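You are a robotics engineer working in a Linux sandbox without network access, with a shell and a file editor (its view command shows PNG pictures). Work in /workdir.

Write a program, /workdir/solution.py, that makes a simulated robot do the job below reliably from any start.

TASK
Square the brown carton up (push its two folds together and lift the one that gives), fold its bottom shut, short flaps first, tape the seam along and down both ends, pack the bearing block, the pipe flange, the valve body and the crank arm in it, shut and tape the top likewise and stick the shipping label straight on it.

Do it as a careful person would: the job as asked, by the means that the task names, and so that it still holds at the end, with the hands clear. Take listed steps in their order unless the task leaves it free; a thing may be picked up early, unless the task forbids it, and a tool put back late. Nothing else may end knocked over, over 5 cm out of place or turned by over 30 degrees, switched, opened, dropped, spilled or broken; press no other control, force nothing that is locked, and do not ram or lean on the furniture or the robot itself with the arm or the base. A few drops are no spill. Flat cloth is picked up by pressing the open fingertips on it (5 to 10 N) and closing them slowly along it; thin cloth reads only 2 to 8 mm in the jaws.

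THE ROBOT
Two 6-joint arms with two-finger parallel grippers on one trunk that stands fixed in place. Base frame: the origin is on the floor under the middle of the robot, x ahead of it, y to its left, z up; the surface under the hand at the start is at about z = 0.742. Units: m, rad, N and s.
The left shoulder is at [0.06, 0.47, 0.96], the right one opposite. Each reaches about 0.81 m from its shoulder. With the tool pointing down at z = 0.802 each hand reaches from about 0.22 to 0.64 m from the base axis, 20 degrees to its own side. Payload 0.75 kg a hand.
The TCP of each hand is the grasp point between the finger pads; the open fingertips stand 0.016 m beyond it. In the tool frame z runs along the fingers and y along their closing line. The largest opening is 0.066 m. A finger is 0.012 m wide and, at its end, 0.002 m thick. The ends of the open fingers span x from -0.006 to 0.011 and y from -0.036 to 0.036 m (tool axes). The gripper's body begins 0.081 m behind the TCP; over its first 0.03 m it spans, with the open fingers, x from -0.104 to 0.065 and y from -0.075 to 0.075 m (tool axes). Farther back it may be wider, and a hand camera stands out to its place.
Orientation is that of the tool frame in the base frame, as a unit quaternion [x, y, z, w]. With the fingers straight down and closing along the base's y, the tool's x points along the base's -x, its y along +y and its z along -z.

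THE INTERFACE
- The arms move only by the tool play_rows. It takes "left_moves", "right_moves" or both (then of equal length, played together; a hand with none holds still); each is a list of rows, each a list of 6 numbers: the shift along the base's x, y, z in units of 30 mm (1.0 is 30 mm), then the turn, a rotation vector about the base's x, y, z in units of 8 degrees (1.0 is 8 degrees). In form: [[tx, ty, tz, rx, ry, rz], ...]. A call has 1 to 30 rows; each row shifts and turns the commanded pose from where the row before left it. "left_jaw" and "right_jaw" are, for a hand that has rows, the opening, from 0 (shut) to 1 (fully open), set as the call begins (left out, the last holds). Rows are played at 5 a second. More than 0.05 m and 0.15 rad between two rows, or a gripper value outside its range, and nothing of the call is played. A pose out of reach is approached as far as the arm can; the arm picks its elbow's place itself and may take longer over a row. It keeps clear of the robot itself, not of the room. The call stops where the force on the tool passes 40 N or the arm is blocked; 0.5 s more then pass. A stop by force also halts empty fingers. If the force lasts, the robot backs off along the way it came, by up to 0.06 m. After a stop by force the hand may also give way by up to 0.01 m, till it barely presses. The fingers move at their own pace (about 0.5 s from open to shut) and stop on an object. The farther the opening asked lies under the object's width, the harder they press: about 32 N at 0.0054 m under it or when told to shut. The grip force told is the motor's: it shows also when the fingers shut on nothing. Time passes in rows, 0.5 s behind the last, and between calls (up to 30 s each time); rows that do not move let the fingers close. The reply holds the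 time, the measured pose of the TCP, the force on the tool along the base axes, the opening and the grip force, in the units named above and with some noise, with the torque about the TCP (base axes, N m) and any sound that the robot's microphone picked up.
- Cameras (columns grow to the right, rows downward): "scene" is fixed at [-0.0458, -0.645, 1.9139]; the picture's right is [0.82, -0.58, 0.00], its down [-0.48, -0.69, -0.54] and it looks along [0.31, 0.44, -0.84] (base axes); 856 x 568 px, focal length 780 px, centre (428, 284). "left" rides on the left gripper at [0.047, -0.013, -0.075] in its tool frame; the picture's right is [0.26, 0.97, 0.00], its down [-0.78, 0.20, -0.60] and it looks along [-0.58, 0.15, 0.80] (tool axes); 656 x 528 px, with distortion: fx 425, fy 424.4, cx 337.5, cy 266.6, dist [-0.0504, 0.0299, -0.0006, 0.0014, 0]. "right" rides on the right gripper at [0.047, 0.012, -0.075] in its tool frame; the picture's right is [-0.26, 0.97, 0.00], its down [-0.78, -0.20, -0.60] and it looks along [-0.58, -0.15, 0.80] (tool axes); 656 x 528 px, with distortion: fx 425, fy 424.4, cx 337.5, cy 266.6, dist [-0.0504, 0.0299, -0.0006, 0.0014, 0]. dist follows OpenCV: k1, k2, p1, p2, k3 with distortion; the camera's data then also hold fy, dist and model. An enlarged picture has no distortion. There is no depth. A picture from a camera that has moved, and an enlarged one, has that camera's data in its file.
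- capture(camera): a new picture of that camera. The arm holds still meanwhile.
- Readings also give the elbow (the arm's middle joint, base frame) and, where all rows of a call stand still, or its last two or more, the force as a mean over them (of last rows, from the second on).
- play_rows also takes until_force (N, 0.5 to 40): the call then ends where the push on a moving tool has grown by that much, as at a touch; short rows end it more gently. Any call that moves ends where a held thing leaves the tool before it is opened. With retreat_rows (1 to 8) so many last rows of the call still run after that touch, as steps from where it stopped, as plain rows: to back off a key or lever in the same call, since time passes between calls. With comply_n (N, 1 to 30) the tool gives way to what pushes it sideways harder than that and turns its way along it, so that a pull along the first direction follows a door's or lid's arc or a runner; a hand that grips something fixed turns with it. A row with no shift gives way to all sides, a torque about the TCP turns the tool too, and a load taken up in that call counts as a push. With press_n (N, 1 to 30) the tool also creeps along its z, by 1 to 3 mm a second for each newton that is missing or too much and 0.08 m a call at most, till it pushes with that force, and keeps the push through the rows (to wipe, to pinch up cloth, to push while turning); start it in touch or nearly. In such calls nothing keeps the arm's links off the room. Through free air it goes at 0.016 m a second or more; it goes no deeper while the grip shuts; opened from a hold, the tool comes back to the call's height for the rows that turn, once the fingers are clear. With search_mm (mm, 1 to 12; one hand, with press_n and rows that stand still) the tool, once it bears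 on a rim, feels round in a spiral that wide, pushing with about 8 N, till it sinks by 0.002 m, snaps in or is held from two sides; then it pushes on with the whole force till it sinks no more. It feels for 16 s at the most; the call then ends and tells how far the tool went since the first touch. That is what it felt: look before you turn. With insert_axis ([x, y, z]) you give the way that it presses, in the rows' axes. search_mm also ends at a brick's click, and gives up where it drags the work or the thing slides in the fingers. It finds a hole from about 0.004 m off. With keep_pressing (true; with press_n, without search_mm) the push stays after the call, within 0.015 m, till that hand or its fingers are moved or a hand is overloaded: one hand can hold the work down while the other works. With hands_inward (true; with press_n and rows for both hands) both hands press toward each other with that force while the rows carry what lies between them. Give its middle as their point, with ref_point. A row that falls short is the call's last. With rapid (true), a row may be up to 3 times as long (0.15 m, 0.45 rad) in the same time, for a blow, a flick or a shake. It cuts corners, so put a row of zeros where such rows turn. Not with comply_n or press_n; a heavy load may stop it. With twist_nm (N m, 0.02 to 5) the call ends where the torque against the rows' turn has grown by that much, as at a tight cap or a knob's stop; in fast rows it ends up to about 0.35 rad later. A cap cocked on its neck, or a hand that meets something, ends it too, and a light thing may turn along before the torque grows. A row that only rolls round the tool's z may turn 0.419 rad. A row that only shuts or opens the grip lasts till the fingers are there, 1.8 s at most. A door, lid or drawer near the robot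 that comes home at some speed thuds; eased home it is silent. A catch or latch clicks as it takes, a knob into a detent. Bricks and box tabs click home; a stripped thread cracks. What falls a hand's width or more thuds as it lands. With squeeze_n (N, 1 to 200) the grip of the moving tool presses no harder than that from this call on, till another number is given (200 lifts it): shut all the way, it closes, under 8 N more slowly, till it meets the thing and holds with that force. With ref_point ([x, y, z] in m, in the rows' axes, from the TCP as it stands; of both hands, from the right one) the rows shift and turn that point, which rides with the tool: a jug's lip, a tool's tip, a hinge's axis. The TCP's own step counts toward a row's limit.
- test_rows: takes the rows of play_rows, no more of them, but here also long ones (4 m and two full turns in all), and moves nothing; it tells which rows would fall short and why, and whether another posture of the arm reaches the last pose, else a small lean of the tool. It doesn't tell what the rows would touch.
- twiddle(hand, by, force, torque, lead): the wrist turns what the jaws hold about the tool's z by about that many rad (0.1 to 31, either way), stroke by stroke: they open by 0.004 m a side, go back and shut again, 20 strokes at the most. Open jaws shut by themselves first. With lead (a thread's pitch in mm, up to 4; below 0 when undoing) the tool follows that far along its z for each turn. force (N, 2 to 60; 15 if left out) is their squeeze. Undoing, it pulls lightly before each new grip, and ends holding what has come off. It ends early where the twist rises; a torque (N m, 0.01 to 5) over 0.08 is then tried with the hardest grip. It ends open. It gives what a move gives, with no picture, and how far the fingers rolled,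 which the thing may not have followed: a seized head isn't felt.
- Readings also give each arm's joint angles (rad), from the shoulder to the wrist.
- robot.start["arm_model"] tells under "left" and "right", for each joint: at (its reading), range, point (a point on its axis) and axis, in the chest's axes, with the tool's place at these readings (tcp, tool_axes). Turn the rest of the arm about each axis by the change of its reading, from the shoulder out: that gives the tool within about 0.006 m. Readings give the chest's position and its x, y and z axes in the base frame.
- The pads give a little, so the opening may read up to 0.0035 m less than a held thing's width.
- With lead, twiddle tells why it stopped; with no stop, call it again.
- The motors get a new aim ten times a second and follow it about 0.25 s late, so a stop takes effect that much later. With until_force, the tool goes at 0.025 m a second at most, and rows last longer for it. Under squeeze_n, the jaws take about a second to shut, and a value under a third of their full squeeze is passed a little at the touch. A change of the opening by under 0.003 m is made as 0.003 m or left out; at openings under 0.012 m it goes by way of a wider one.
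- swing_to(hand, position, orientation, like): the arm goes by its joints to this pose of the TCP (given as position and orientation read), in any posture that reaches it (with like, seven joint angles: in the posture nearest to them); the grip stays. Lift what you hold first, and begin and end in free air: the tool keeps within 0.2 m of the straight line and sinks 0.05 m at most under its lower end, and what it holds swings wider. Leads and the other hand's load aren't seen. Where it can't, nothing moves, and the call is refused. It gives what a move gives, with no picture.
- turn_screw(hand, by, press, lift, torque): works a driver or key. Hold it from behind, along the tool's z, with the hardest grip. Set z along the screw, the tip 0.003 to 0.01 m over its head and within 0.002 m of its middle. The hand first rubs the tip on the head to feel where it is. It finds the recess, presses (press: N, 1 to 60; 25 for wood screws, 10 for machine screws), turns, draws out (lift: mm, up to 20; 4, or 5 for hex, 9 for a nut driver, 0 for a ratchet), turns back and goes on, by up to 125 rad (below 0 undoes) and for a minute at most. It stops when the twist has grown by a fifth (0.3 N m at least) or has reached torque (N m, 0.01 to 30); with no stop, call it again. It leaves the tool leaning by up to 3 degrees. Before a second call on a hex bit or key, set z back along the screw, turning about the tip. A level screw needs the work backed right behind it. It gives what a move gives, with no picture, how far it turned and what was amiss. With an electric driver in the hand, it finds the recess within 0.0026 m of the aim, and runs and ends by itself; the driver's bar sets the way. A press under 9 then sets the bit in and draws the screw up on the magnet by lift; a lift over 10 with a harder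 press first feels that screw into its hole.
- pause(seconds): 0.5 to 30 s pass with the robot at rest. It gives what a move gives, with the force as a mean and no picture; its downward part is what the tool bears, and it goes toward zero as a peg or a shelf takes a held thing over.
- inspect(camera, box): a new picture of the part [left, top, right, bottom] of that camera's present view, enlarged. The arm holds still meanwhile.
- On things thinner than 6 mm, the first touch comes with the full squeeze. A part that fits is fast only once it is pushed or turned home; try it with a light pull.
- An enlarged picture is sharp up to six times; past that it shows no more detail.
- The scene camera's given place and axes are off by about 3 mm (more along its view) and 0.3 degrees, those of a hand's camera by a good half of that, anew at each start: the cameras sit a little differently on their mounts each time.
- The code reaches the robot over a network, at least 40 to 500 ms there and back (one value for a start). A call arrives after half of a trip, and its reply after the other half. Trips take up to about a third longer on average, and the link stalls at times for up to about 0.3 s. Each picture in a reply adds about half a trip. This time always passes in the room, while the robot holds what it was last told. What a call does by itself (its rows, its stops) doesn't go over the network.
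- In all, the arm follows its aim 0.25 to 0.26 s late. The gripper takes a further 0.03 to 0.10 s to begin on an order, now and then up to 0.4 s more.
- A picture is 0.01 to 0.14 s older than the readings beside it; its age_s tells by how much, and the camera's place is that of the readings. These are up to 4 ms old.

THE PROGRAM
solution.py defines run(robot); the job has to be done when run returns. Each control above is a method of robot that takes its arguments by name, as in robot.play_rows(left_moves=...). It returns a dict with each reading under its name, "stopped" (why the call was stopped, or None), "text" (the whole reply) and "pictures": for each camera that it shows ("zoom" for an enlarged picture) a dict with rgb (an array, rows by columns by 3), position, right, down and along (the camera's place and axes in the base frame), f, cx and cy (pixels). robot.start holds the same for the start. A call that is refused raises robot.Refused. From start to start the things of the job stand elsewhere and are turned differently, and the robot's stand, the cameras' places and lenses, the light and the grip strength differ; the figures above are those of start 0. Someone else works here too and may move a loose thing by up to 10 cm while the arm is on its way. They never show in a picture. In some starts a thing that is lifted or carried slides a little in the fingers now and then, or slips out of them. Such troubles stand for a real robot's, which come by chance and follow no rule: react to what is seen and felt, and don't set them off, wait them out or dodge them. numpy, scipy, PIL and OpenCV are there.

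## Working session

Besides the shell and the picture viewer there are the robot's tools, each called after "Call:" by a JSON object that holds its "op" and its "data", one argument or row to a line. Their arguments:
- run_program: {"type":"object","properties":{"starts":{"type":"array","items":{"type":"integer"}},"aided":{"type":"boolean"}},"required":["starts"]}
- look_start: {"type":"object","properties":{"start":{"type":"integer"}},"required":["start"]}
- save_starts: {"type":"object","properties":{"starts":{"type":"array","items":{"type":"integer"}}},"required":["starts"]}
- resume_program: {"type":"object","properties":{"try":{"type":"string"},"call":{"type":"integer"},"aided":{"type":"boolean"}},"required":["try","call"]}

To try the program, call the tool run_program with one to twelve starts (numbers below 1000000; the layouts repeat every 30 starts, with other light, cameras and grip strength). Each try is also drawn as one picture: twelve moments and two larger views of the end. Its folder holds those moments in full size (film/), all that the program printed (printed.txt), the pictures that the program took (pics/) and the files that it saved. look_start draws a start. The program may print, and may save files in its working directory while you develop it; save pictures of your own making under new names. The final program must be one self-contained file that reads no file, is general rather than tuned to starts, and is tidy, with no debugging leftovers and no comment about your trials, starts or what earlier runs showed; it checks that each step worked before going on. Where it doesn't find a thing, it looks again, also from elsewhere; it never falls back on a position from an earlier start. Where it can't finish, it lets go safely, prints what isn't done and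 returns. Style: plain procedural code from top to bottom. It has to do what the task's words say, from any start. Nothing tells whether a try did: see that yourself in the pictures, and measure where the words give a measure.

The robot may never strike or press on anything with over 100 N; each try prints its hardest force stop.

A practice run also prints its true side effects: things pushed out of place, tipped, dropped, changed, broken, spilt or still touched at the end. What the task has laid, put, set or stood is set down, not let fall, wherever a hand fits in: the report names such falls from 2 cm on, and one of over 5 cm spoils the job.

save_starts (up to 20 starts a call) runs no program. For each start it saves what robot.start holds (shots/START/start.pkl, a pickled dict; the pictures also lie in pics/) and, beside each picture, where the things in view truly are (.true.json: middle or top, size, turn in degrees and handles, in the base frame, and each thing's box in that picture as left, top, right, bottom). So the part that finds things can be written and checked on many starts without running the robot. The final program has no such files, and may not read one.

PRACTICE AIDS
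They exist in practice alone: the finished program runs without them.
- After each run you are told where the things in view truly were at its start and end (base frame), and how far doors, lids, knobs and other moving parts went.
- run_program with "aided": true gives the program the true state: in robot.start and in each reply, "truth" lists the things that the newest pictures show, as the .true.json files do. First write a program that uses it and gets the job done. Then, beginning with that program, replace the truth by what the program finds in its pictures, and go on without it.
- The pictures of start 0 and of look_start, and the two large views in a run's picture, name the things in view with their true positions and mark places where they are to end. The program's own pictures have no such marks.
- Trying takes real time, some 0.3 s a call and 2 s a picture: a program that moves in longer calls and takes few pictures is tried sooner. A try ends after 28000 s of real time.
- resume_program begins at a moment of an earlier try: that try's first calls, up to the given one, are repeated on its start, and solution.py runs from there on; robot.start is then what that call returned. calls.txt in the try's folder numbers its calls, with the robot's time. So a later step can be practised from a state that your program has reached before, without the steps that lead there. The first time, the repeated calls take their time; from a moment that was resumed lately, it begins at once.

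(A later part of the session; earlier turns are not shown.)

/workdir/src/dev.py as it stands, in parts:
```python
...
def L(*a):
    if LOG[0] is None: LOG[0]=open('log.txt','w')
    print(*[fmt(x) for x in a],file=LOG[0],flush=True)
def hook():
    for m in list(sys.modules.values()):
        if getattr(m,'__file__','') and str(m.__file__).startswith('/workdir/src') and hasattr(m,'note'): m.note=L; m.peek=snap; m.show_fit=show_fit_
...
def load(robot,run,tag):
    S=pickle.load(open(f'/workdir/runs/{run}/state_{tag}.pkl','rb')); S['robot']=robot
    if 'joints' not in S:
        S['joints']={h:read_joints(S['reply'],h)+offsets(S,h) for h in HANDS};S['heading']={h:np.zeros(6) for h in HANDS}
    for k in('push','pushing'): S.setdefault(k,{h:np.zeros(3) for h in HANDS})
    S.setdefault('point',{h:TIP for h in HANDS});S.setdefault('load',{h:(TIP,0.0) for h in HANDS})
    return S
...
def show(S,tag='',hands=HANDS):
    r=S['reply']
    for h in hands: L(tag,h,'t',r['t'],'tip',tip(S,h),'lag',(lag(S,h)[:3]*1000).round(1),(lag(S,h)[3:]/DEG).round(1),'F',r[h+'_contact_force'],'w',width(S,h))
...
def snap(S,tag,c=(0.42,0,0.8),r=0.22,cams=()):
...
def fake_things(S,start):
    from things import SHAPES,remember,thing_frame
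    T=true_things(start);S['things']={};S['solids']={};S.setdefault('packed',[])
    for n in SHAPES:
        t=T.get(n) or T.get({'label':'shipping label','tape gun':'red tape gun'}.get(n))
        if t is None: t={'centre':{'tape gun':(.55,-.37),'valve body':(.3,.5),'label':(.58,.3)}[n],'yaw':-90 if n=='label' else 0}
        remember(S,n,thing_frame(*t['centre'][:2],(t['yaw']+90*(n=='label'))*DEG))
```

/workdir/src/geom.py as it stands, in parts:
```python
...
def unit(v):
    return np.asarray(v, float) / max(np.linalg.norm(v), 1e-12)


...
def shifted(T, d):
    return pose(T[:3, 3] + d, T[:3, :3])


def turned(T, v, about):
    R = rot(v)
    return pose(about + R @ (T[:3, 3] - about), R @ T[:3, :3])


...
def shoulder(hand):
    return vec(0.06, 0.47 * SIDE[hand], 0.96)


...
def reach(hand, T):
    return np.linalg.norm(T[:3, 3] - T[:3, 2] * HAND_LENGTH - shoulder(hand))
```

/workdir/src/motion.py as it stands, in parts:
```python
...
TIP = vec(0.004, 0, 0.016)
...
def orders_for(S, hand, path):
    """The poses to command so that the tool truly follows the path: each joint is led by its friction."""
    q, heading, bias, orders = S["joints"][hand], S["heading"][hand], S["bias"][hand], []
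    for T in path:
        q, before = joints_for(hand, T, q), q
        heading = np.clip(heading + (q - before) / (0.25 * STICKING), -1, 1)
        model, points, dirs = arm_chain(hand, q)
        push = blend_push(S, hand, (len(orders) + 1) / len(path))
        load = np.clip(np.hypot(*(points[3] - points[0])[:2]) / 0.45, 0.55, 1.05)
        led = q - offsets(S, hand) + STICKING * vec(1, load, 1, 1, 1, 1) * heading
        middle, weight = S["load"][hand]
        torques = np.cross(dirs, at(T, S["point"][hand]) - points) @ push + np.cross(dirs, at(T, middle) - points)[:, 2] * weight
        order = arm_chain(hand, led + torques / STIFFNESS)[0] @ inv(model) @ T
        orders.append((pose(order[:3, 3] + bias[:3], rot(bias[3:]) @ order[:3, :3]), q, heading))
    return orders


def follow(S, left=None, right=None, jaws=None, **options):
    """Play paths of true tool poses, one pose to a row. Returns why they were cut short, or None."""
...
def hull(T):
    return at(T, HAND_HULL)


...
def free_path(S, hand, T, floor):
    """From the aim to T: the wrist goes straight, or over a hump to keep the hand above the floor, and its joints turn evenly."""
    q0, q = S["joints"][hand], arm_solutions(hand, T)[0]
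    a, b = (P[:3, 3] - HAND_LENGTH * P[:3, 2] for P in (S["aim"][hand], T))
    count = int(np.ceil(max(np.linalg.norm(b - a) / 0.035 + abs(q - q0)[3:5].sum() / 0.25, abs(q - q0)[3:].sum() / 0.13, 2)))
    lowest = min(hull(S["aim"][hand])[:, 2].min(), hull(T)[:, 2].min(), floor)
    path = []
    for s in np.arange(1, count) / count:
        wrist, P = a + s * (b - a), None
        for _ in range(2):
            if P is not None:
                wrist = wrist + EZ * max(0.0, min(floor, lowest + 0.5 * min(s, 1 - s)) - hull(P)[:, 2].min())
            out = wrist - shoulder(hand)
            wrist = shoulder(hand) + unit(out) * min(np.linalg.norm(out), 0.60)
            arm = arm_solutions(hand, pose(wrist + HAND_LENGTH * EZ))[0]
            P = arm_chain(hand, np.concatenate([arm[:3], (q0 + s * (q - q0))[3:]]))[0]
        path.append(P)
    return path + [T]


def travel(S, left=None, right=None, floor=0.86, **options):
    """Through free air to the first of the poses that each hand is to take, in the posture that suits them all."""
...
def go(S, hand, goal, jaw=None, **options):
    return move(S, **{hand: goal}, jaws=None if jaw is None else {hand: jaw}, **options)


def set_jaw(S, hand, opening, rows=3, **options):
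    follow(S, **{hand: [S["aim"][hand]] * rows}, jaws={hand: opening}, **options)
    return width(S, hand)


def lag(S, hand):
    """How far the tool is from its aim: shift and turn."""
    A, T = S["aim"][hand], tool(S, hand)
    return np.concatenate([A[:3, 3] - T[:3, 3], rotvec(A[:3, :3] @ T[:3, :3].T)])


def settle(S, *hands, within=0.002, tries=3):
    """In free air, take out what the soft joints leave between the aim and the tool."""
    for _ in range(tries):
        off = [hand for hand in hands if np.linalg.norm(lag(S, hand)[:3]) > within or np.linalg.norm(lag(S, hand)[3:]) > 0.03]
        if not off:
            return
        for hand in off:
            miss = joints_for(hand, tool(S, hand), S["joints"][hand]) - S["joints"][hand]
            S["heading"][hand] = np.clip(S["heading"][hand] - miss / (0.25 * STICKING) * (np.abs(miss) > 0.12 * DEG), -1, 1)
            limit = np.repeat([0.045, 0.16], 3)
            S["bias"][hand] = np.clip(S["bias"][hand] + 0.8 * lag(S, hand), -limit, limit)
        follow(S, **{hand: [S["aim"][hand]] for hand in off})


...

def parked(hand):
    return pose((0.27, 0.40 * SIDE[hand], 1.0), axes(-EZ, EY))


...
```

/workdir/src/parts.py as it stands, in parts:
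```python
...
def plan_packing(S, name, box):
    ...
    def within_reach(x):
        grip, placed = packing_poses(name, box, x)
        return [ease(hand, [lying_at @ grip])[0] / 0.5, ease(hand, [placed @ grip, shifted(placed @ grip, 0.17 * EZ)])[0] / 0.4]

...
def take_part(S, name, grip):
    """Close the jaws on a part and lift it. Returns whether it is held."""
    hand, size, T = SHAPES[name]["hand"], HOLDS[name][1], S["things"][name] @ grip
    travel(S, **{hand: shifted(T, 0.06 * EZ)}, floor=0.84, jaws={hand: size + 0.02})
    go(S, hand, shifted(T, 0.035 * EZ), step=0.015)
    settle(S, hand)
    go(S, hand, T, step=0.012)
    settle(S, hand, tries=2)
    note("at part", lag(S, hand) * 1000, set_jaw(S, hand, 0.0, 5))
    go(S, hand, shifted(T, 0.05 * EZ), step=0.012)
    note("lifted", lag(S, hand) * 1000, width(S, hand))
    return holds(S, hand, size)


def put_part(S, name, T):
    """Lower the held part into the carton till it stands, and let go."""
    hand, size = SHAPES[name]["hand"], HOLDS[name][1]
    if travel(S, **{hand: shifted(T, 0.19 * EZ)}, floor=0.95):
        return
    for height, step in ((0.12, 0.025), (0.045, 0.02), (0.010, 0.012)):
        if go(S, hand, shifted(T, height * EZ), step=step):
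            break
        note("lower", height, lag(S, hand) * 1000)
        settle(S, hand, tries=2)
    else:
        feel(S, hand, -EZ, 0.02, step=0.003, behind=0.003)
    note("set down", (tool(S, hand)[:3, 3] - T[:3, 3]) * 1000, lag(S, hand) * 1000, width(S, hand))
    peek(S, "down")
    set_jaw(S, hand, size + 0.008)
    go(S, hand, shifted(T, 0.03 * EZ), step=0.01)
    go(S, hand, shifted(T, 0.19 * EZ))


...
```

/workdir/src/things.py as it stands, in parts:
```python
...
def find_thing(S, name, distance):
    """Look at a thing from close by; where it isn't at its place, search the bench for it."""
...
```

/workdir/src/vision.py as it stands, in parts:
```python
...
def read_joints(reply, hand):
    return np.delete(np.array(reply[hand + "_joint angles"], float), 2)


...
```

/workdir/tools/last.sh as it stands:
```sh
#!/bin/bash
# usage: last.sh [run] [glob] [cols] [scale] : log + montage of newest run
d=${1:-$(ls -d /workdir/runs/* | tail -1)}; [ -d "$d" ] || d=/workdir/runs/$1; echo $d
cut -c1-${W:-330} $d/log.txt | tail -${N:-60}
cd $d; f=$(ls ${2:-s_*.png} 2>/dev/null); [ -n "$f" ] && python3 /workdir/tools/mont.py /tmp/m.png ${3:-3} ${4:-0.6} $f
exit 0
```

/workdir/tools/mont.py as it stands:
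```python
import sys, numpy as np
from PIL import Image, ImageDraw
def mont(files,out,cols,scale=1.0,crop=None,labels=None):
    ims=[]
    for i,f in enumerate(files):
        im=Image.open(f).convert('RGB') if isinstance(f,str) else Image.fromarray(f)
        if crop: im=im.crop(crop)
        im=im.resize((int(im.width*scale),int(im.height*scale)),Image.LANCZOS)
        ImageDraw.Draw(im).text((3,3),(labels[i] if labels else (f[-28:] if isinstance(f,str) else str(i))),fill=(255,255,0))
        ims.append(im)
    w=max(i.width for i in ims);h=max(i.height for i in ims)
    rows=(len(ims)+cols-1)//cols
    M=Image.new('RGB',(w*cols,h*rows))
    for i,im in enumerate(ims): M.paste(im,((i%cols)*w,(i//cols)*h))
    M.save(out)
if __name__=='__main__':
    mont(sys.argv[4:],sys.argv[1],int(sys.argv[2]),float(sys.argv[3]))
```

```bash
cd /workdir; N=90 W=250 tools/last.sh "" "s_*.png" 2 0.8; ls runs/066*/f_*
```

```text
/workdir/runs/066_start8
spot bearing block [0.402, 0.298, 1.9388] 0.9541 1.0
spot valve body [0.474, 0.314, -1.7238] 0.8764 0.8545
spot pipe flange [0.326, -0.302, -1.7744] 0.9564 1.0
spot crank arm [0.312, -0.3, -1.6916] 0.3999 0.0
spot tape gun [0.524, -0.392, -0.1815] 0.9459 0.9845
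spot label [0.586, 0.266, 2.8586] 0.9504 1.0
spot crank arm [0.31, -0.292, 1.7884] 0.4222 0.0
spot crank arm [0.448, -0.51, -0.0483] 0.9259 1.0
[]
spot bearing block [0.4035, 0.2961, 1.9388] 0.9554 1.0
pack plan bearing block 0.6322 [0.0, 6.1527] [-0.0464, -0.0303] [0.1499, -12.6149, -1.8483] [1.2335, 1.0732, 2.5921, 3.0105, 3.464, 0.8104] [1.9765, 0.7477] [0.9123, 2.9874, 0.7142]
at part [0.9043, 1.1273, -1.2603, 6.3333, -4.1255, 0.4047] 0.0403
lifted [0.5827, 2.4478, 2.5412, 5.8186, -11.3844, 10.194] 0.0403
lower 0.12 [-2.8487, -0.5738, 14.1184, 4.8801, -73.4782, 11.2446]
lower 0.045 [1.6999, -3.4876, -3.8883, -0.7954, 3.4884, -5.0636]
lower 0.01 [1.7328, -0.4433, -1.1444, 3.6161, -4.7503, 3.1626]
set down [-0.0054, -1.1667, 1.3984] [0.0054, 1.1667, -3.3984, 4.9128, 3.621, 3.1783] 0.0403
down carton [0.405, 0.067, 0.794] -13.0 90 fbf=90.1 kbf=90 ktf=-45.2 kw=87.6 lbf=89.8 lw=92.4 rbf=89.8 rw=92.4
spot bearing block [0.3278, -0.0285, -0.4242] 0.8362 0.8916
packed bearing block [-2.1726, 2.365, -5.907]
== saved bearing call 423 t 619.6
spot pipe flange [0.3258, -0.2993, -1.7744] 0.9661 0.9658
pack plan pipe flange 1.0693 [173.6195, 6.0311] [0.0496, 0.0284] [5.0622, 10.902, -2.4819] [2.2188, 1.2519, 2.6905, 3.0309, 3.4852, 1.2015] [1.9933, 1.4312] [1.1488, 3.2069, 2.0396]
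at part [0.1495, 0.0431, -0.2342, -1.0476, 1.6083, 4.7831] 0.0304
lifted [-0.0617, -0.3148, 1.5664, 3.0714, -0.3202, 8.2686] 0.0304
lower 0.12 [0.1891, 1.1489, 22.3584, 46.7095, -85.3605, -3.3402]
lower 0.045 [1.0327, 1.8453, -3.6397, -9.4373, 3.1471, -0.4584]
lower 0.01 [1.0315, 0.1956, -4.1291, -1.959, 4.2086, -0.4556]
set down [0.8527, -2.2589, -1.2072] [-0.8527, 2.2589, -0.7928, 2.8691, 0.1548, 2.5826] 0.0304
down carton [0.429, 0.05, 0.794] -24.0 90 fbf=90.1 ftf=-41.7 kbf=90 kw=87.6 lbf=89.8 lw=92.4 rbf=89.7 rw=92.4
spot pipe flange [0.4378, -0.0225, 2.7827] 0.883 0.8384
packed pipe flange [-2.8953, -6.6553, -5.1855]
== saved pipe call 454 t 662.5
spot valve body [0.474, 0.3131, -1.7238] 0.8667 0.9159
pack plan valve body 0.4828 [0.0, -6.0428] [-0.0421, 0.0307] [-2.8666, 8.4424, 4.8531] [1.0263, 1.6503, 3.9805, 3.1824, 3.4832, 1.5614] [1.9836, 0.666] [0.559, 2.3351, 0.5826]
at part [-1.2863, -0.277, -0.0533, 1.803, -5.4091, -0.1148] 0.0353
lifted [-1.7548, -1.6738, 2.2162, -4.2389, -4.4242, -3.4593] 0.0353
lower 0.12 [-4.1383, -1.0101, 6.9428, 28.7563, 13.2422, -9.3257]
lower 0.045 [4.8099, 2.5239, -4.0176, 7.0106, 0.9209, 4.4872]
lower 0.01 [-0.4942, -2.7762, -0.8258, 0.014, 0.2398, -6.1927]
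set down [-0.9938, -1.1771, 0.9786] [0.9938, 1.1771, -2.9786, 3.2338, -0.8281, 3.6799] 0.0353
down carton [0.421, 0.052, 0.794] -23.0 90 fbf=90 ftf=-41.7 kbf=90 kw=87.6 lbf=89.7 ltf=-2 lw=92.4 rbf=89.7 rw=92.4
spot valve body [0.3558, 0.0215, -0.4833] 0.8491 0.8841
packed valve body [-1.7034, -0.8036, -4.7569]
== saved valve call 486 t 708.3
spot crank arm [0.4485, -0.509, -0.0483] 0.9617 0.9843
pack plan crank arm 0.6671 [164.9327, 8.7299] [0.048, -0.0257] [8.8811, -6.8427, 7.0453] [0.9463, 1.7098, 1.7777, 3.644, 3.0142, 1.5405] [0.805, 0.7382] [0.8314, 1.3696, 7.9167]
at part [0.2235, -0.9869, 0.9924, 4.1176, 0.1485, 0.1759] 0.029
lifted [-0.1431, 0.9865, 2.8748, 5.8659, -5.5503, 6.6935] 0.029
lower 0.12 [-2.0608, 0.8708, 11.6081, 22.6804, 9.7392, 11.7125]
lower 0.045 [-0.3591, 1.3949, -5.554, -13.321, 5.8789, -7.6303]
lower 0.01 [-0.7166, 0.4939, -2.1576, 2.8097, 7.9023, 1.5507]
set down [-1.316, 1.2279, -0.7166] [1.316, -1.2279, -4.2834, -5.3113, 1.3954, 2.7718] 0.029
down carton [0.42, 0.052, 0.794] -24.0 90 fbf=90 kbf=90 ktf=-47.8 kw=87.6 lbf=89.7 lw=92.4 rbf=89.7 rw=92.4
spot crank arm [0.4178, -0.0645, -0.2416] 0.9629 0.9512
packed crank arm [-0.4268, 1.5464, -7.2512]
== saved crank call 519 t 758.0
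carton fit [0.3906, -0.0199] 66.414 87.3858 [-45.0298, -41.7225] 0.882
== saved packed call 525 t 765.5
runs/066_start8/f_001.png
runs/066_start8/f_002.png
runs/066_start8/f_003.png
runs/066_start8/f_004.png
runs/066_start8/f_005.png
runs/066_start8/f_006.png
runs/066_start8/f_007.png
runs/066_start8/f_008.png
runs/066_start8/f_009.png
runs/066_start8/f_010.png
runs/066_start8/f_011.png
runs/066_start8/f_012.png
runs/066_start8/f_013.png
runs/066_start8/f_014.png
runs/066_start8/f_015.png
```

View /tmp/m.png

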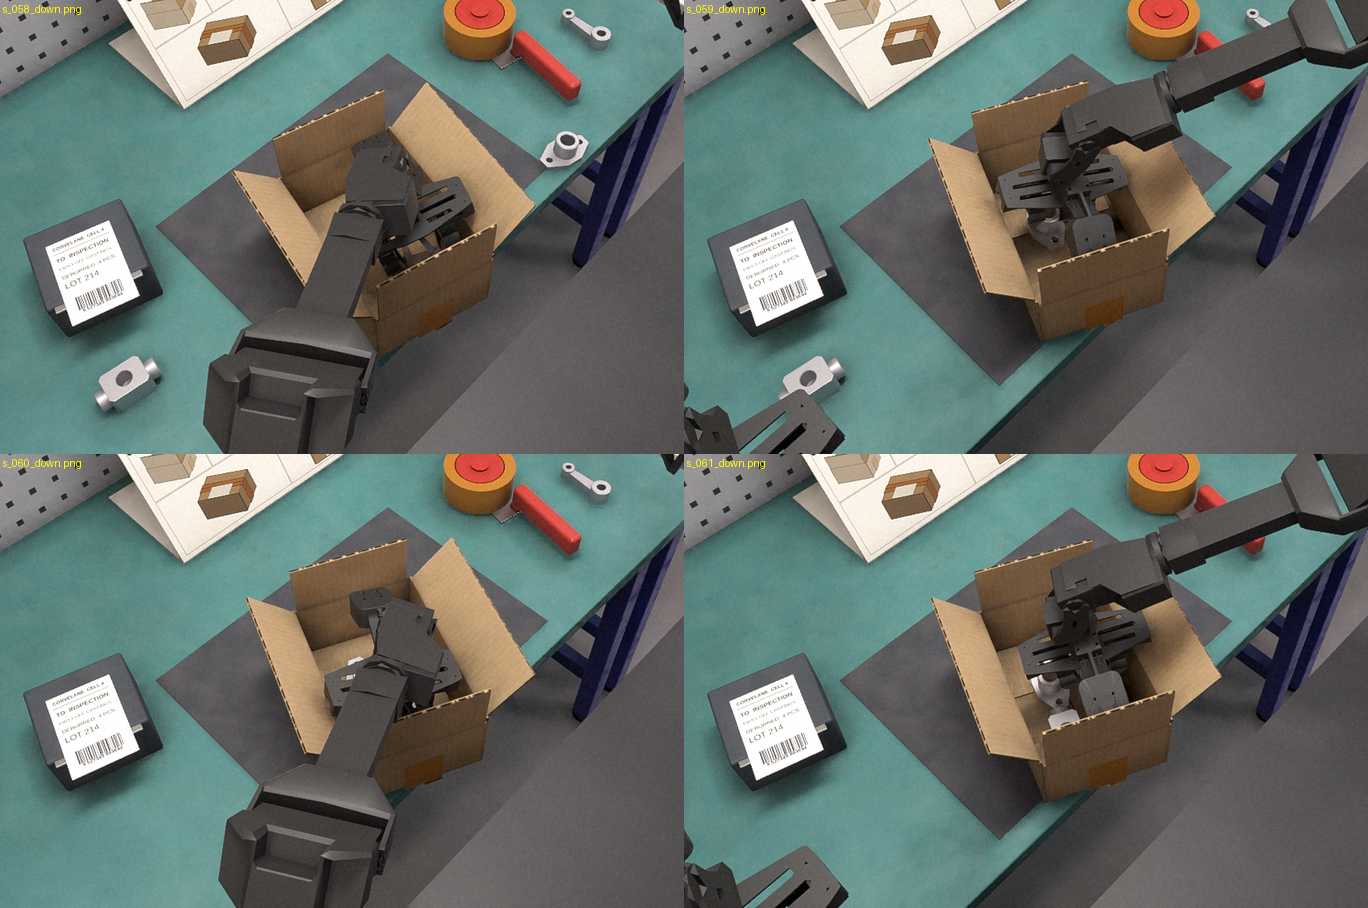

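```bash
cd /workdir; ls runs/066_start8 | head -40; sed -n 405,425p runs/066_start8/calls.txt | cut -c1-260
```

```text
calls.txt
f_001.png
f_002.png
f_003.png
f_004.png
f_005.png
f_006.png
f_007.png
f_008.png
f_009.png
f_010.png
f_011.png
f_012.png
f_013.png
f_014.png
f_015.png
film
film.png
log.txt
pics
printed.txt
s_058_down.png
s_059_down.png
s_060_down.png
s_061_down.png
solution.py
state_bearing.pkl
state_crank.pkl
state_packed.pkl
state_pipe.pkl
state_valve.pkl
405 601.5 s play_rows
406 602.7 s play_rows
407 603.5 s play_rows
408 604.4 s play_rows
409 605.8 s play_rows
410 606.6 s play_rows
411 607.8 s play_rows
412 608.6 s play_rows
413 609.4 s play_rows
414 610.2 s play_rows
415 611.1 s play_rows
416 611.9 s play_rows
417 612.0 s inspect
418 613.5 s play_rows
419 614.9 s play_rows
420 616.5 s play_rows
421 618.5 s play_rows
422 619.6 s pause
423 619.7 s capture
424 623.4 s play_rows
425 625.4 s play_rows
```

```bash
cd /workdir; cat > solution.py <<'E'
import sys
sys.path[:0]=['/workdir/src','/workdir/tools']
from gun import *
from dev import *
hook()
def run(robot):
    S=load(robot,'064_start8','splayed');S['things']={};S['solids']={};S['packed']=[]
    fake_things(S,8)
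    n='bearing block';h='left'
    travel(S,right=parked('right'),floor=.98)
    find_thing(S,n,.24)
    grip,placed,_=plan_packing(S,n,S['box'])
    take_part(S,n,grip);T=placed@grip
    path=free_path(S,h,shifted(T,.19*EZ),.95)
    L([(round(reach(h,P),3),at(P,TIP).round(3).tolist()) for P in path])
    for k in range(0,len(path),4):
        follow(S,left=path[k:k+4]);show(S,'w',[h]);L(read_joints(S['reply'],h)/DEG,S['joints'][h]/DEG,S['reply']['text'].split('\n')[-3:][0][:100])
        if k>=8: snap(S,'w')
    for z in(.16,.13,.10,.07):
        go(S,h,shifted(T,z*EZ));show(S,str(z),[h]);snap(S,'z')
    L(S['reply']['text'])
E
```

```text
(no output)
```

Call:
{"op": "resume_program", "data": {
  "try": "064_start8",
  "call": 383,
  "aided": true
}}

```text
start 8: the program ran to its end; ended at 591 s after 29 calls; force stops 0; side effects: ct bearing block is still touched; picture: runs/067_start8/film.png
truly, at the start (base frame, m): brown carton middle [0.447, 0.015, 0.744], turned -75.0 degrees; bearing block middle [0.4, 0.297, 0.754], turned 110.0 degrees; brown carton inside top [0.404, 0.003, 0.82], turned -75.0 degrees; pipe flange middle [0.323, -0.298, 0.757], turned 79.0 degrees; valve body middle [0.474, 0.313, 0.757], turned -98.0 degrees; crank arm middle [0.445, -0.506, 0.752], turned -4.0 degrees; shipping label middle [0.586, 0.265, 0.815], turned -107.0 degrees; brown carton back bottom flap middle [0.4, -0.153, 0.753], turned to 0.0 degrees (shut 90.0, open 0.0); brown carton front bottom flap middle [0.361, -0.008, 0.744], turned to 0.0 degrees (shut 90.0, open 0.0); brown carton left wall middle [0.438, 0.049, 0.75], turned to 2.0 degrees (shut 90.0, open 0.0); brown carton left bottom flap middle [0.356, 0.027, 0.75], turned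 to 0.0 degrees (shut 90.0, open 0.0); brown carton back wall middle [0.485, -0.13, 0.753], turned to 178.0 degrees (shut 90.0, open 0.0); brown carton left top flap middle [0.52, 0.07, 0.75], turned to 0.0 degrees (shut 90.0, open 0.0); label feeder middle [0.611, 0.258, 0.777], turned -107.0 degrees; brown carton front top flap middle [0.533, 0.037, 0.744], turned to 0.0 degrees (shut 90.0, open 0.0); brown carton back top flap middle [0.571, -0.107, 0.753], turned to 0.0 degrees (shut 90.0, open 0.0)
truly, at the end (base frame, m): brown carton middle [0.414, 0.049, 0.794], turned -24.0 degrees; bearing block middle [0.328, -0.022, 0.829], turned -25.0 degrees; pipe flange middle [0.323, -0.298, 0.757], turned 79.0 degrees; valve body middle [0.474, 0.313, 0.757], turned -98.0 degrees; crank arm middle [0.445, -0.506, 0.752], turned -4.0 degrees; shipping label middle [0.586, 0.265, 0.815], turned -107.0 degrees; brown carton back wall middle [0.345, -0.089, 0.794], turned to 87.6 degrees (shut 90.0, open 0.0); brown carton left top flap middle [0.278, 0.026, 0.879], turned to 0.4 degrees (shut 90.0, open 0.0); brown carton left wall middle [0.278, 0.026, 0.794], turned to 92.4 degrees (shut 90.0, open 0.0); brown carton back top flap middle [0.334, -0.113, 0.872], turned to -45.3 degrees (shut 90.0, open 0.0); brown carton left bottom flap middle [0.312, 0.009, 0.748], turned to 89.8 degrees (shut 90.0, open 0.0); brown carton back bottom flap middle [0.361, -0.054, 0.744], turned to 90.0 degrees (shut 90.0, open 0.0); brown carton front bottom flap middle [0.399, 0.014, 0.744], turned to 90.1 degrees (shut 90.0, open 0.0); brown carton front top flap middle [0.425, 0.072, 0.873], turned to -42.1 degrees (shut 90.0, open 0.0); brown carton right bottom flap middle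 [0.448, -0.049, 0.748], turned to 89.8 degrees (shut 90.0, open 0.0); brown carton right top flap middle [0.482, -0.066, 0.879], turned to 0.2 degrees (shut 90.0, open 0.0)
truly, parts that move: brown carton back bottom flap turns from 90 (shut) to 0 (open) degrees: 0 at the start, 0 to 90 on the way, 90 at the end; brown carton front bottom flap turns from 90 (shut) to 0 (open) degrees: 0 at the start, 0 to 90.1 on the way, 90.1 at the end; brown carton left wall turns from 90 (shut) to 0 (open) degrees: 2 at the start, 2 to 92.4 on the way, 92.4 at the end; brown carton left bottom flap turns from 90 (shut) to 0 (open) degrees: 0 at the start, 0 to 89.8 on the way, 89.8 at the end; brown carton back wall turns from 90 (shut) to 0 (open) degrees: 178 at the start, 87.6 to 178 on the way, 87.6 at the end; brown carton left top flap turns from 90 (shut) to 0 (open) degrees: 0 at the start, -0.1 to 0.4 on the way, 0.4 at the end; brown carton front top flap turns from 90 (shut) to 0 (open) degrees: 0 at the start, -42.1 to 0 on the way, -42.1 at the end; brown carton back top flap turns from 90 (shut) to 0 (open) degrees: 0 at the start, -45.3 to 0 on the way, -45.3 at the end
```

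```bash
cd /workdir; N=90 W=700 tools/last.sh "" "s_*.png" 3 0.6 | grep -v "^truth"
```

```text
/workdir/runs/067_start8
spot bearing block [0.402, 0.297, 1.9388] 0.9497 1.0
pack plan bearing block 0.7227 [0.0, 0.5908] [-0.0455, -0.0293] [-0.2254, -11.8068, 2.2282] [0.9028, 0.9437, 2.8205, 3.1267, 4.4347, 0.9935] [1.9763, 0.8396] [0.8473, 3.2773, 1.0067]
at part [-0.0356, -0.0993, 1.2644, 2.5434, -0.6381, 4.6242] 0.0403
lifted [-0.9726, 0.6318, 1.5926, 2.1374, -4.0312, 1.7225] 0.0403
[[0.393, [0.407, 0.277, 0.824]], [0.403, [0.411, 0.258, 0.848]], [0.415, [0.415, 0.238, 0.872]], [0.428, [0.419, 0.218, 0.897]], [0.442, [0.422, 0.197, 0.921]], [0.457, [0.424, 0.177, 0.946]], [0.469, [0.422, 0.159, 0.96]], [0.475, [0.413, 0.147, 0.958]], [0.482, [0.404, 0.135, 0.957]], [0.489, [0.396, 0.124, 0.956]], [0.496, [0.388, 0.112, 0.955]], [0.504, [0.38, 0.101, 0.954]], [0.511, [0.373, 0.09, 0.953]], [0.519, [0.366, 0.079, 0.952]], [0.527, [0.359, 0.068, 0.951]], [0.531, [0.348, 0.062, 0.938]], [0.533, [0.335, 0.06, 0.92]], [0.545, [0.333, 0.045, 0.927]], [0.556, [0.331, 0.029, 0.934]], [0.568, [0.33, 0.012, 0.941]], [0.58, [0.33, -0.007, 0.948]], [0.592, [0.332, -0.029, 0.956]]]
w left t 578.9 tip [0.4206, 0.2162, 0.894] lag [-2.2, 1.6, 2.7] [0.9, -0.7, -0.2] F [0.1, 0.0, -6.8] w 0.0403
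[34.8931, 14.4958, 101.0125, -0.1146, 55.405, 116.8834] [33.6007, 13.8534, 101.4341, 2.5487, 55.2839, 116.8675] chest position: [-0.0, 0.0001, 0.9601]
w left t 580.4 tip [0.4175, 0.1453, 0.9538] lag [-4.8, 1.4, 4.7] [1.5, -1.2, -0.2] F [-8.0, 7.2, -3.7] w 0.0403
[40.7946, 15.9855, 87.4907, 2.8075, 63.5983, 97.8039] [40.1393, 15.0437, 87.8569, 4.5312, 63.8341, 98.3706] chest position: [-0.0, 0.0001, 0.9601]
w left t 581.9 tip [0.3851, 0.0992, 0.9474] lag [-5.4, 1.5, 6.7] [1.6, -2.2, 0.2] F [-6.3, 8.2, -4.3] w 0.0403
[46.1804, 22.6891, 77.9223, 5.3285, 72.8229, 78.7244] [45.8399, 21.2319, 78.7728, 6.5137, 72.3843, 79.8737] chest position: [-0.0, 0.0001, 0.9601]
w carton [0.414, 0.049, 0.794] -24.0 90 fbf=90.1 ftf=-42.1 ktf=-45.3 kw=87.6 lbf=89.8 lw=92.4 rw=92.4
w left t 583.5 tip [0.3525, 0.0599, 0.9318] lag [-5.4, 2.0, 7.0] [1.1, -2.7, -0.2] F [-7.9, 10.2, -3.3] w 0.0403
[51.1078, 31.1116, 67.0934, 7.2193, 82.2194, 60.7908] [50.7615, 29.168, 68.7973, 8.4962, 80.9345, 61.3769] chest position: [-0.0, 0.0001, 0.9601]
w carton [0.414, 0.049, 0.794] -24.0 90 fbf=90.1 ftf=-42.1 kbf=90 ktf=-45.3 kw=87.6 lbf=89.8 lw=92.4
w left t 585.1 tip [0.3349, 0.0111, 0.9329] lag [-5.9, 0.2, 8.7] [0.7, -3.7, -0.1] F [-9.4, 14.4, -3.9] w 0.0403
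[55.0039, 41.4248, 49.2744, 9.683, 91.7878, 42.6854] [54.9945, 38.7504, 52.0027, 10.4787, 89.4847, 42.88] chest position: [-0.0, 0.0001, 0.9601]
w carton [0.414, 0.049, 0.794] -24.0 90 fbf=90.1 ftf=-42.1 kbf=90 ktf=-45.3 kw=87.6 lbf=89.8 lw=92.4
w left t 586.3 tip [0.3364, -0.0301, 0.9452] lag [-5.8, 1.3, 10.9] [0.1, -4.2, 0.1] F [-9.1, 15.5, -4.8] w 0.0403
[57.0093, 51.1078, 28.9917, 11.1154, 98.3769, 34.6067] [56.8833, 46.1004, 35.9987, 11.47, 93.7598, 33.6315] chest position: [-0.0, 0.0001, 0.9601]
w carton [0.414, 0.049, 0.794] -24.0 90 ftf=-42.1 kbf=90 ktf=-45.3 kw=87.6 lbf=89.8 lw=92.4 rw=92.4
0.16 left t 587.3 tip [0.3365, -0.0304, 0.9128] lag [-5.9, 1.7, 13.3] [0.1, -4.1, 0.2] F [13.2, -20.5, -0.1] w 0.0403
z carton [0.414, 0.049, 0.794] -24.0 90 fbf=90.1 ftf=-42.1 kbf=90 ktf=-45.3 kw=87.6 lbf=89.8 lw=92.4
0.13 left t 588.4 tip [0.3354, -0.0289, 0.8868] lag [-4.8, 0.2, 9.3] [0.1, -4.1, 0.4] F [5.3, -9.3, 1.4] w 0.0403
z carton [0.414, 0.049, 0.794] -24.0 90 fbf=90.1 ftf=-42.1 kbf=90 ktf=-45.3 kw=87.6 lbf=89.8 lw=92.4
0.1 left t 589.5 tip [0.3341, -0.0276, 0.8565] lag [-3.5, -1.1, 9.6] [0.1, -4.1, 0.4] F [3.5, -3.0, 1.4] w 0.0403
z carton [0.414, 0.049, 0.794] -24.0 90 fbf=90.1 ftf=-42.1 kbf=90 ktf=-45.3 kw=87.6 lbf=89.8 lw=92.4
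0.07 left t 590.5 tip [0.3331, -0.0268, 0.8269] lag [-2.5, -2.0, 9.1] [0.3, -4.0, 0.4] F [1.2, -2.0, 1.8] w 0.0403
z carton [0.414, 0.049, 0.794] -24.0 90 fbf=90.1 ftf=-42.1 kbf=90 ktf=-45.3 kw=87.6 lbf=89.8 lw=92.4 rbf=89.8
t: 590.5
left_position: [0.3347, -0.0253, 0.8392]
left_orientation: [0.226, 0.969, -0.076, -0.059]
left_contact_force: [1.2, -2.0, 1.8]
left_torque: [0.1, -0.06, 0.08]
left_grip_width: 0.0403
left_grasp_force: 27.9
left_joint angles: [0.997, 0.881, 0.0, 0.922, 0.197, 1.323, 0.492]
left_elbow: [0.2061, 0.244, 1.1052]
right_position: [0.2569, -0.3963, 0.9955]
right_orientation: [-0.006, 0.999, 0.03, -0.014]
right_contact_force: [1.1, 0.5, 0.0]
right_torque: [0.03, -0.02, 0.03]
right_grip_width: 0.0
right_grasp_force: 21.5
right_joint angles: [0.297, -0.468, 0.0, 2.239, 0.065, 1.381, 0.272]
right_elbow: [-0.0191, -0.4939, 1.2549]
left joints allow a turn about the tool's z of: [3.491, -2.443]
chest position: [-0.0, 0.0001, 0.9601]
chest axes: [[1.0, 0.0, 0.0], [0.0, 1.0, 0.0], [0.0, 0.0, 1.0]]
stops so far: 1, the hardest at 41 N
```

View /tmp/m.png

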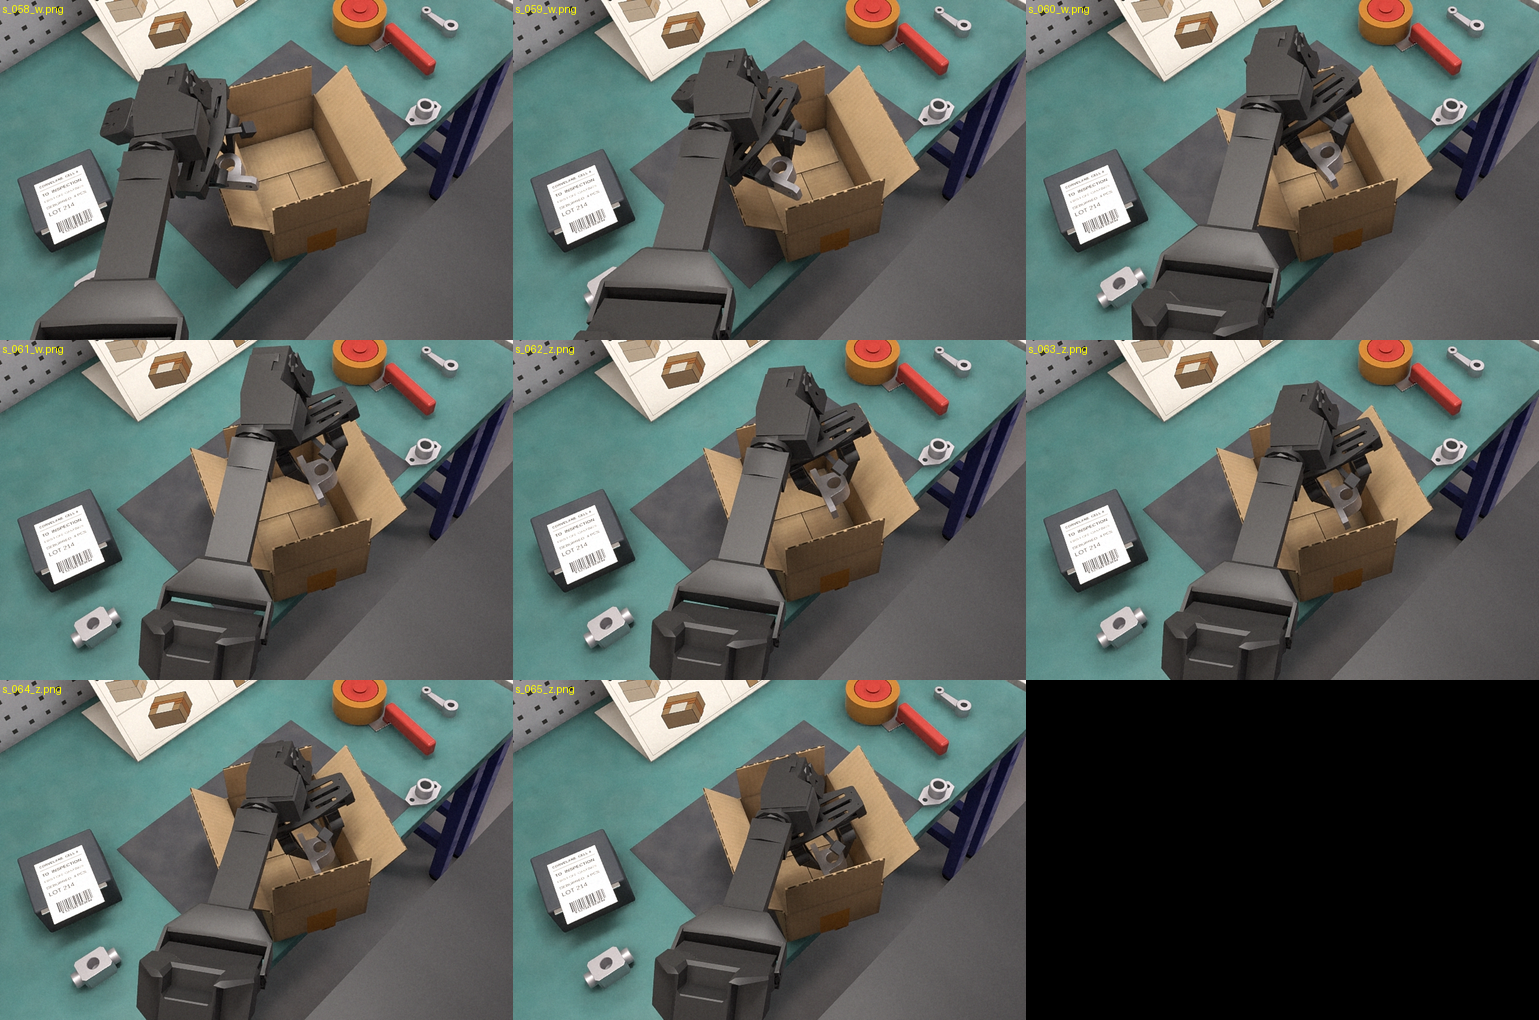

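```bash
cd /workdir; python3 - <<'E'
s=open('src/motion.py').read()
s=s.replace("rot(bias[3:]) @ order[:3, :3]), q, heading))","order[:3, :3] @ rot(bias[3:])), q, heading))")
s=s.replace('''            S["bias"][hand] = np.clip(S["bias"][hand] + 0.8 * lag(S, hand), -limit, limit)''','''            behind = np.concatenate([lag(S, hand)[:3], lag(S, hand)[3:] @ S["aim"][hand][:3, :3]])
            S["bias"][hand] = np.clip(S["bias"][hand] + 0.8 * behind, -limit, limit)''')
s=s.replace('''    lowest = min(hull(S["aim"][hand])[:, 2].min(), hull(T)[:, 2].min(), floor)
''','''    first, last = hull(S["aim"][hand])[:, 2].min(), hull(T)[:, 2].min()
''').replace("min(floor, lowest + 0.5 * min(s, 1 - s))","min(floor, first + 0.6 * s, last + 0.6 * (1 - s))")
s=s.replace('''def parked(hand):''','''def eased(hand, T, limit=0.575):
    """The pose, leant about the fingertips towards the shoulder as far as the arm's reach needs."""
    for _ in range(40):
        if reach(hand, T) > limit:
            T = turned(T, unit(np.cross(T[:3, 2], at(T, TIP) - shoulder(hand))) * DEG, at(T, TIP))
    return T


def parked(hand):''')
open('src/motion.py','w').write(s)
s=open('src/dev.py').read()
s=s.replace("    S.setdefault('point',","""    if int(run[:3])<68:
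        for h in HANDS: S['bias'][h][3:]=S['bias'][h][3:]@S['aim'][h][:3,:3]
    S.setdefault('point',""")
open('src/dev.py','w').write(s)
s=open('src/parts.py').read()
s=s.replace("shifted(placed @ grip, 0.17 * EZ)])[0] / 0.4]","shifted(placed @ grip, 0.11 * EZ)])[0] / 0.45]")
s=s.replace('''    if travel(S, **{hand: shifted(T, 0.19 * EZ)}, floor=0.95):
        return
    for height, step in ((0.12, 0.025), (0.045, 0.02), (0.010, 0.012)):''','''    above = eased(hand, shifted(T, 0.205 * EZ))
    if travel(S, **{hand: above}, floor=0.97):
        return
    settle(S, hand, within=0.004, tries=1)
    for height, step in ((0.11, 0.025), (0.045, 0.02), (0.010, 0.012)):''')
s=s.replace('''    go(S, hand, shifted(T, 0.19 * EZ))
''','''    go(S, hand, [shifted(T, 0.11 * EZ), above])
''')
s=s.replace('''    go(S, hand, shifted(T, 0.05 * EZ), step=0.012)
''','''    S["load"][hand] = (TIP, 1.5)
    go(S, hand, shifted(T, 0.05 * EZ), step=0.012)
''').replace('''    set_jaw(S, hand, size + 0.008)
''','''    S["load"][hand] = (TIP, 0.0)
    set_jaw(S, hand, size + 0.008)
''')
open('src/parts.py','w').write(s)
E
cat runs/041_start8/solution.py | cut -c1-220; grep -v "^bear" runs/041_start8/log.txt | cut -c1-200 | head -50
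```

```text
import sys; sys.path[:0]=['/workdir/src','/workdir/tools']
from flaps import *
from dev import *
import time
hook()
def steps_for(box,wall,R,along):
    marks = ((0, 0.115, -0.03), (50, 0.045, 0.01),(65,0.038,0.002), (90, 0.033, 0), (108, 0.030, 0), (124, 0.032, 0), (138, 0.036, 0.001))
    return [(tip_pose(on_flap(box, wall, a, out, along, off), R), flap_push(box, wall, a, out)) for a, out, off in marks]
def run(robot):
    S=load(robot,'040_start8','short')
    box=with_flaps(S['box'],66*DEG,'left','right')
    import carton,flaps; carton.peek=lambda *a:None
    def pk(S,tag): snap(S,tag,c=(0.4,-0.02,0.88),r=0.16)
    flaps.peek=pk
    others=solids_without(box,'left','right')
    for hand in ('right','left'):
        options=[steps_for(box,hand,R,along) for R in finger_turns((12,18,24,30),crease(box,hand)[:3,2]) if abs(R[:,1]@crease(box,hand)[:3,2])>0.8 and ease(hand,[tip_pose(on_flap(box,hand,90,0.03),R)])[0]>0.3 for along i
        st,score=best_of(options,lambda s:ease(hand,[T for T,_ in s[::2]])[0]/0.5,lambda s:room_for(s[-1][0],others)/0.01)
        L(hand,score,st[0][0][:3,2],st[0][0][:3,1],at(inv(crease(box,hand)),at(st[-1][0],TIP)))
        other=HANDS[1-HANDS.index(hand)]
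        travel(S,**{hand:[T for T,_ in st],other:parked(other)},floor=1.02,jaws={hand:0.0})
        go(S,hand,st[1][0],step=0.02); settle(S,hand)
        bear_along(S,{hand:st[2:]+st[-1:]})
        pk(S,'bent'); rest(S,12); pk(S,'held')
        S['push'][hand]=np.zeros(3)
        go(S,hand,[st[3][0],st[1][0],st[0][0]],step=0.015)
        pk(S,'free')
    box=find_carton(S,with_flaps(box,85*DEG,'left','right'))
    save(S,'short')
    fold_long_flaps(S,box)
    save(S,'long')
right 0.7573 [0.4398, 0.2379, -0.866] [-0.7929, 0.5557, -0.25] [0.04, 0.0249, 0.0261]
bent carton [0.445, 0.045, 0.868] 147.0 90 ftf=7.4 kbf=-1.4 kw=91.7 lbf=137.7 lw=88.3 rbf=63.9
held carton [0.445, 0.045, 0.868] 147.0 90 ftf=7.4 kbf=-1.4 kw=91.7 lbf=139.2 lw=88.3 rbf=63.9
free carton [0.45, 0.043, 0.868] 147.0 90 ftf=6.5 kbf=-1.4 kw=91.9 lbf=83.6 lw=88.1 rbf=63.9 rw=88.1
left 0.2904 [-0.1089, -0.1771, -0.9781] [0.8518, -0.5239, 0.0] [0.02, 0.0249, 0.0261]
bent carton [0.433, 0.05, 0.881] 146.0 92 ftf=7.2 kbf=-1.4 kw=91.9 lbf=83.5 rbf=135.7 rw=88.1
held carton [0.432, 0.051, 0.882] 146.0 92 ftf=7.2 kbf=-1.4 kw=91.9 lbf=83.5 rbf=137.2 rw=88.1
free carton [0.439, 0.048, 0.868] 143.0 90 kbf=-1.4 kw=92.1 lbf=83.4 lw=87.9 rbf=82.9 rw=87.9
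carton fit [0.3943, -0.0151] 53.2366 88.1527 [] 0.9082
== saved short call 182 t 291.4
long 1.0 1.0 [0.5665, -0.4232, -0.7071] [0.0692, 0.5837, -0.809] [0.579, 0.6369, 0.509] [-0.02, -0.0018, 0.054]
start carton [0.439, 0.048, 0.868] 143.0 90 ftf=6.4 kbf=-1.4 kw=92.1 lbf=83.4 lw=87.9 rbf=82.9 rw=87.9
45 carton [0.432, 0.07, 0.869] 160.0 90 fbf=45.9 kbf=41.8 ktf=3 kw=91.5 lbf=87.9 lw=88.5 rbf=87.8 rw=88.5
90 carton [0.426, 0.07, 0.868] 160.0 90 fbf=90.3 ftf=7.6 kbf=90.3 ktf=2.8 kw=88.9 lbf=90 lw=91.1 rbf=90 rw=91.1
both carton [0.426, 0.067, 0.868] 160.0 90 fbf=90.3 ftf=5.9 kbf=90.3 ktf=4.5 kw=89.4 lbf=90.2 lw=90.6 rbf=90.2 rw=90.6
held carton [0.426, 0.065, 0.868] 160.0 90 fbf=90.3 ftf=4.9 kbf=73.1 ktf=5.5 kw=89.5 lbf=90.3 lw=90.5 rbf=90.2 rw=90.5
== saved long call 203 t 315.9
```

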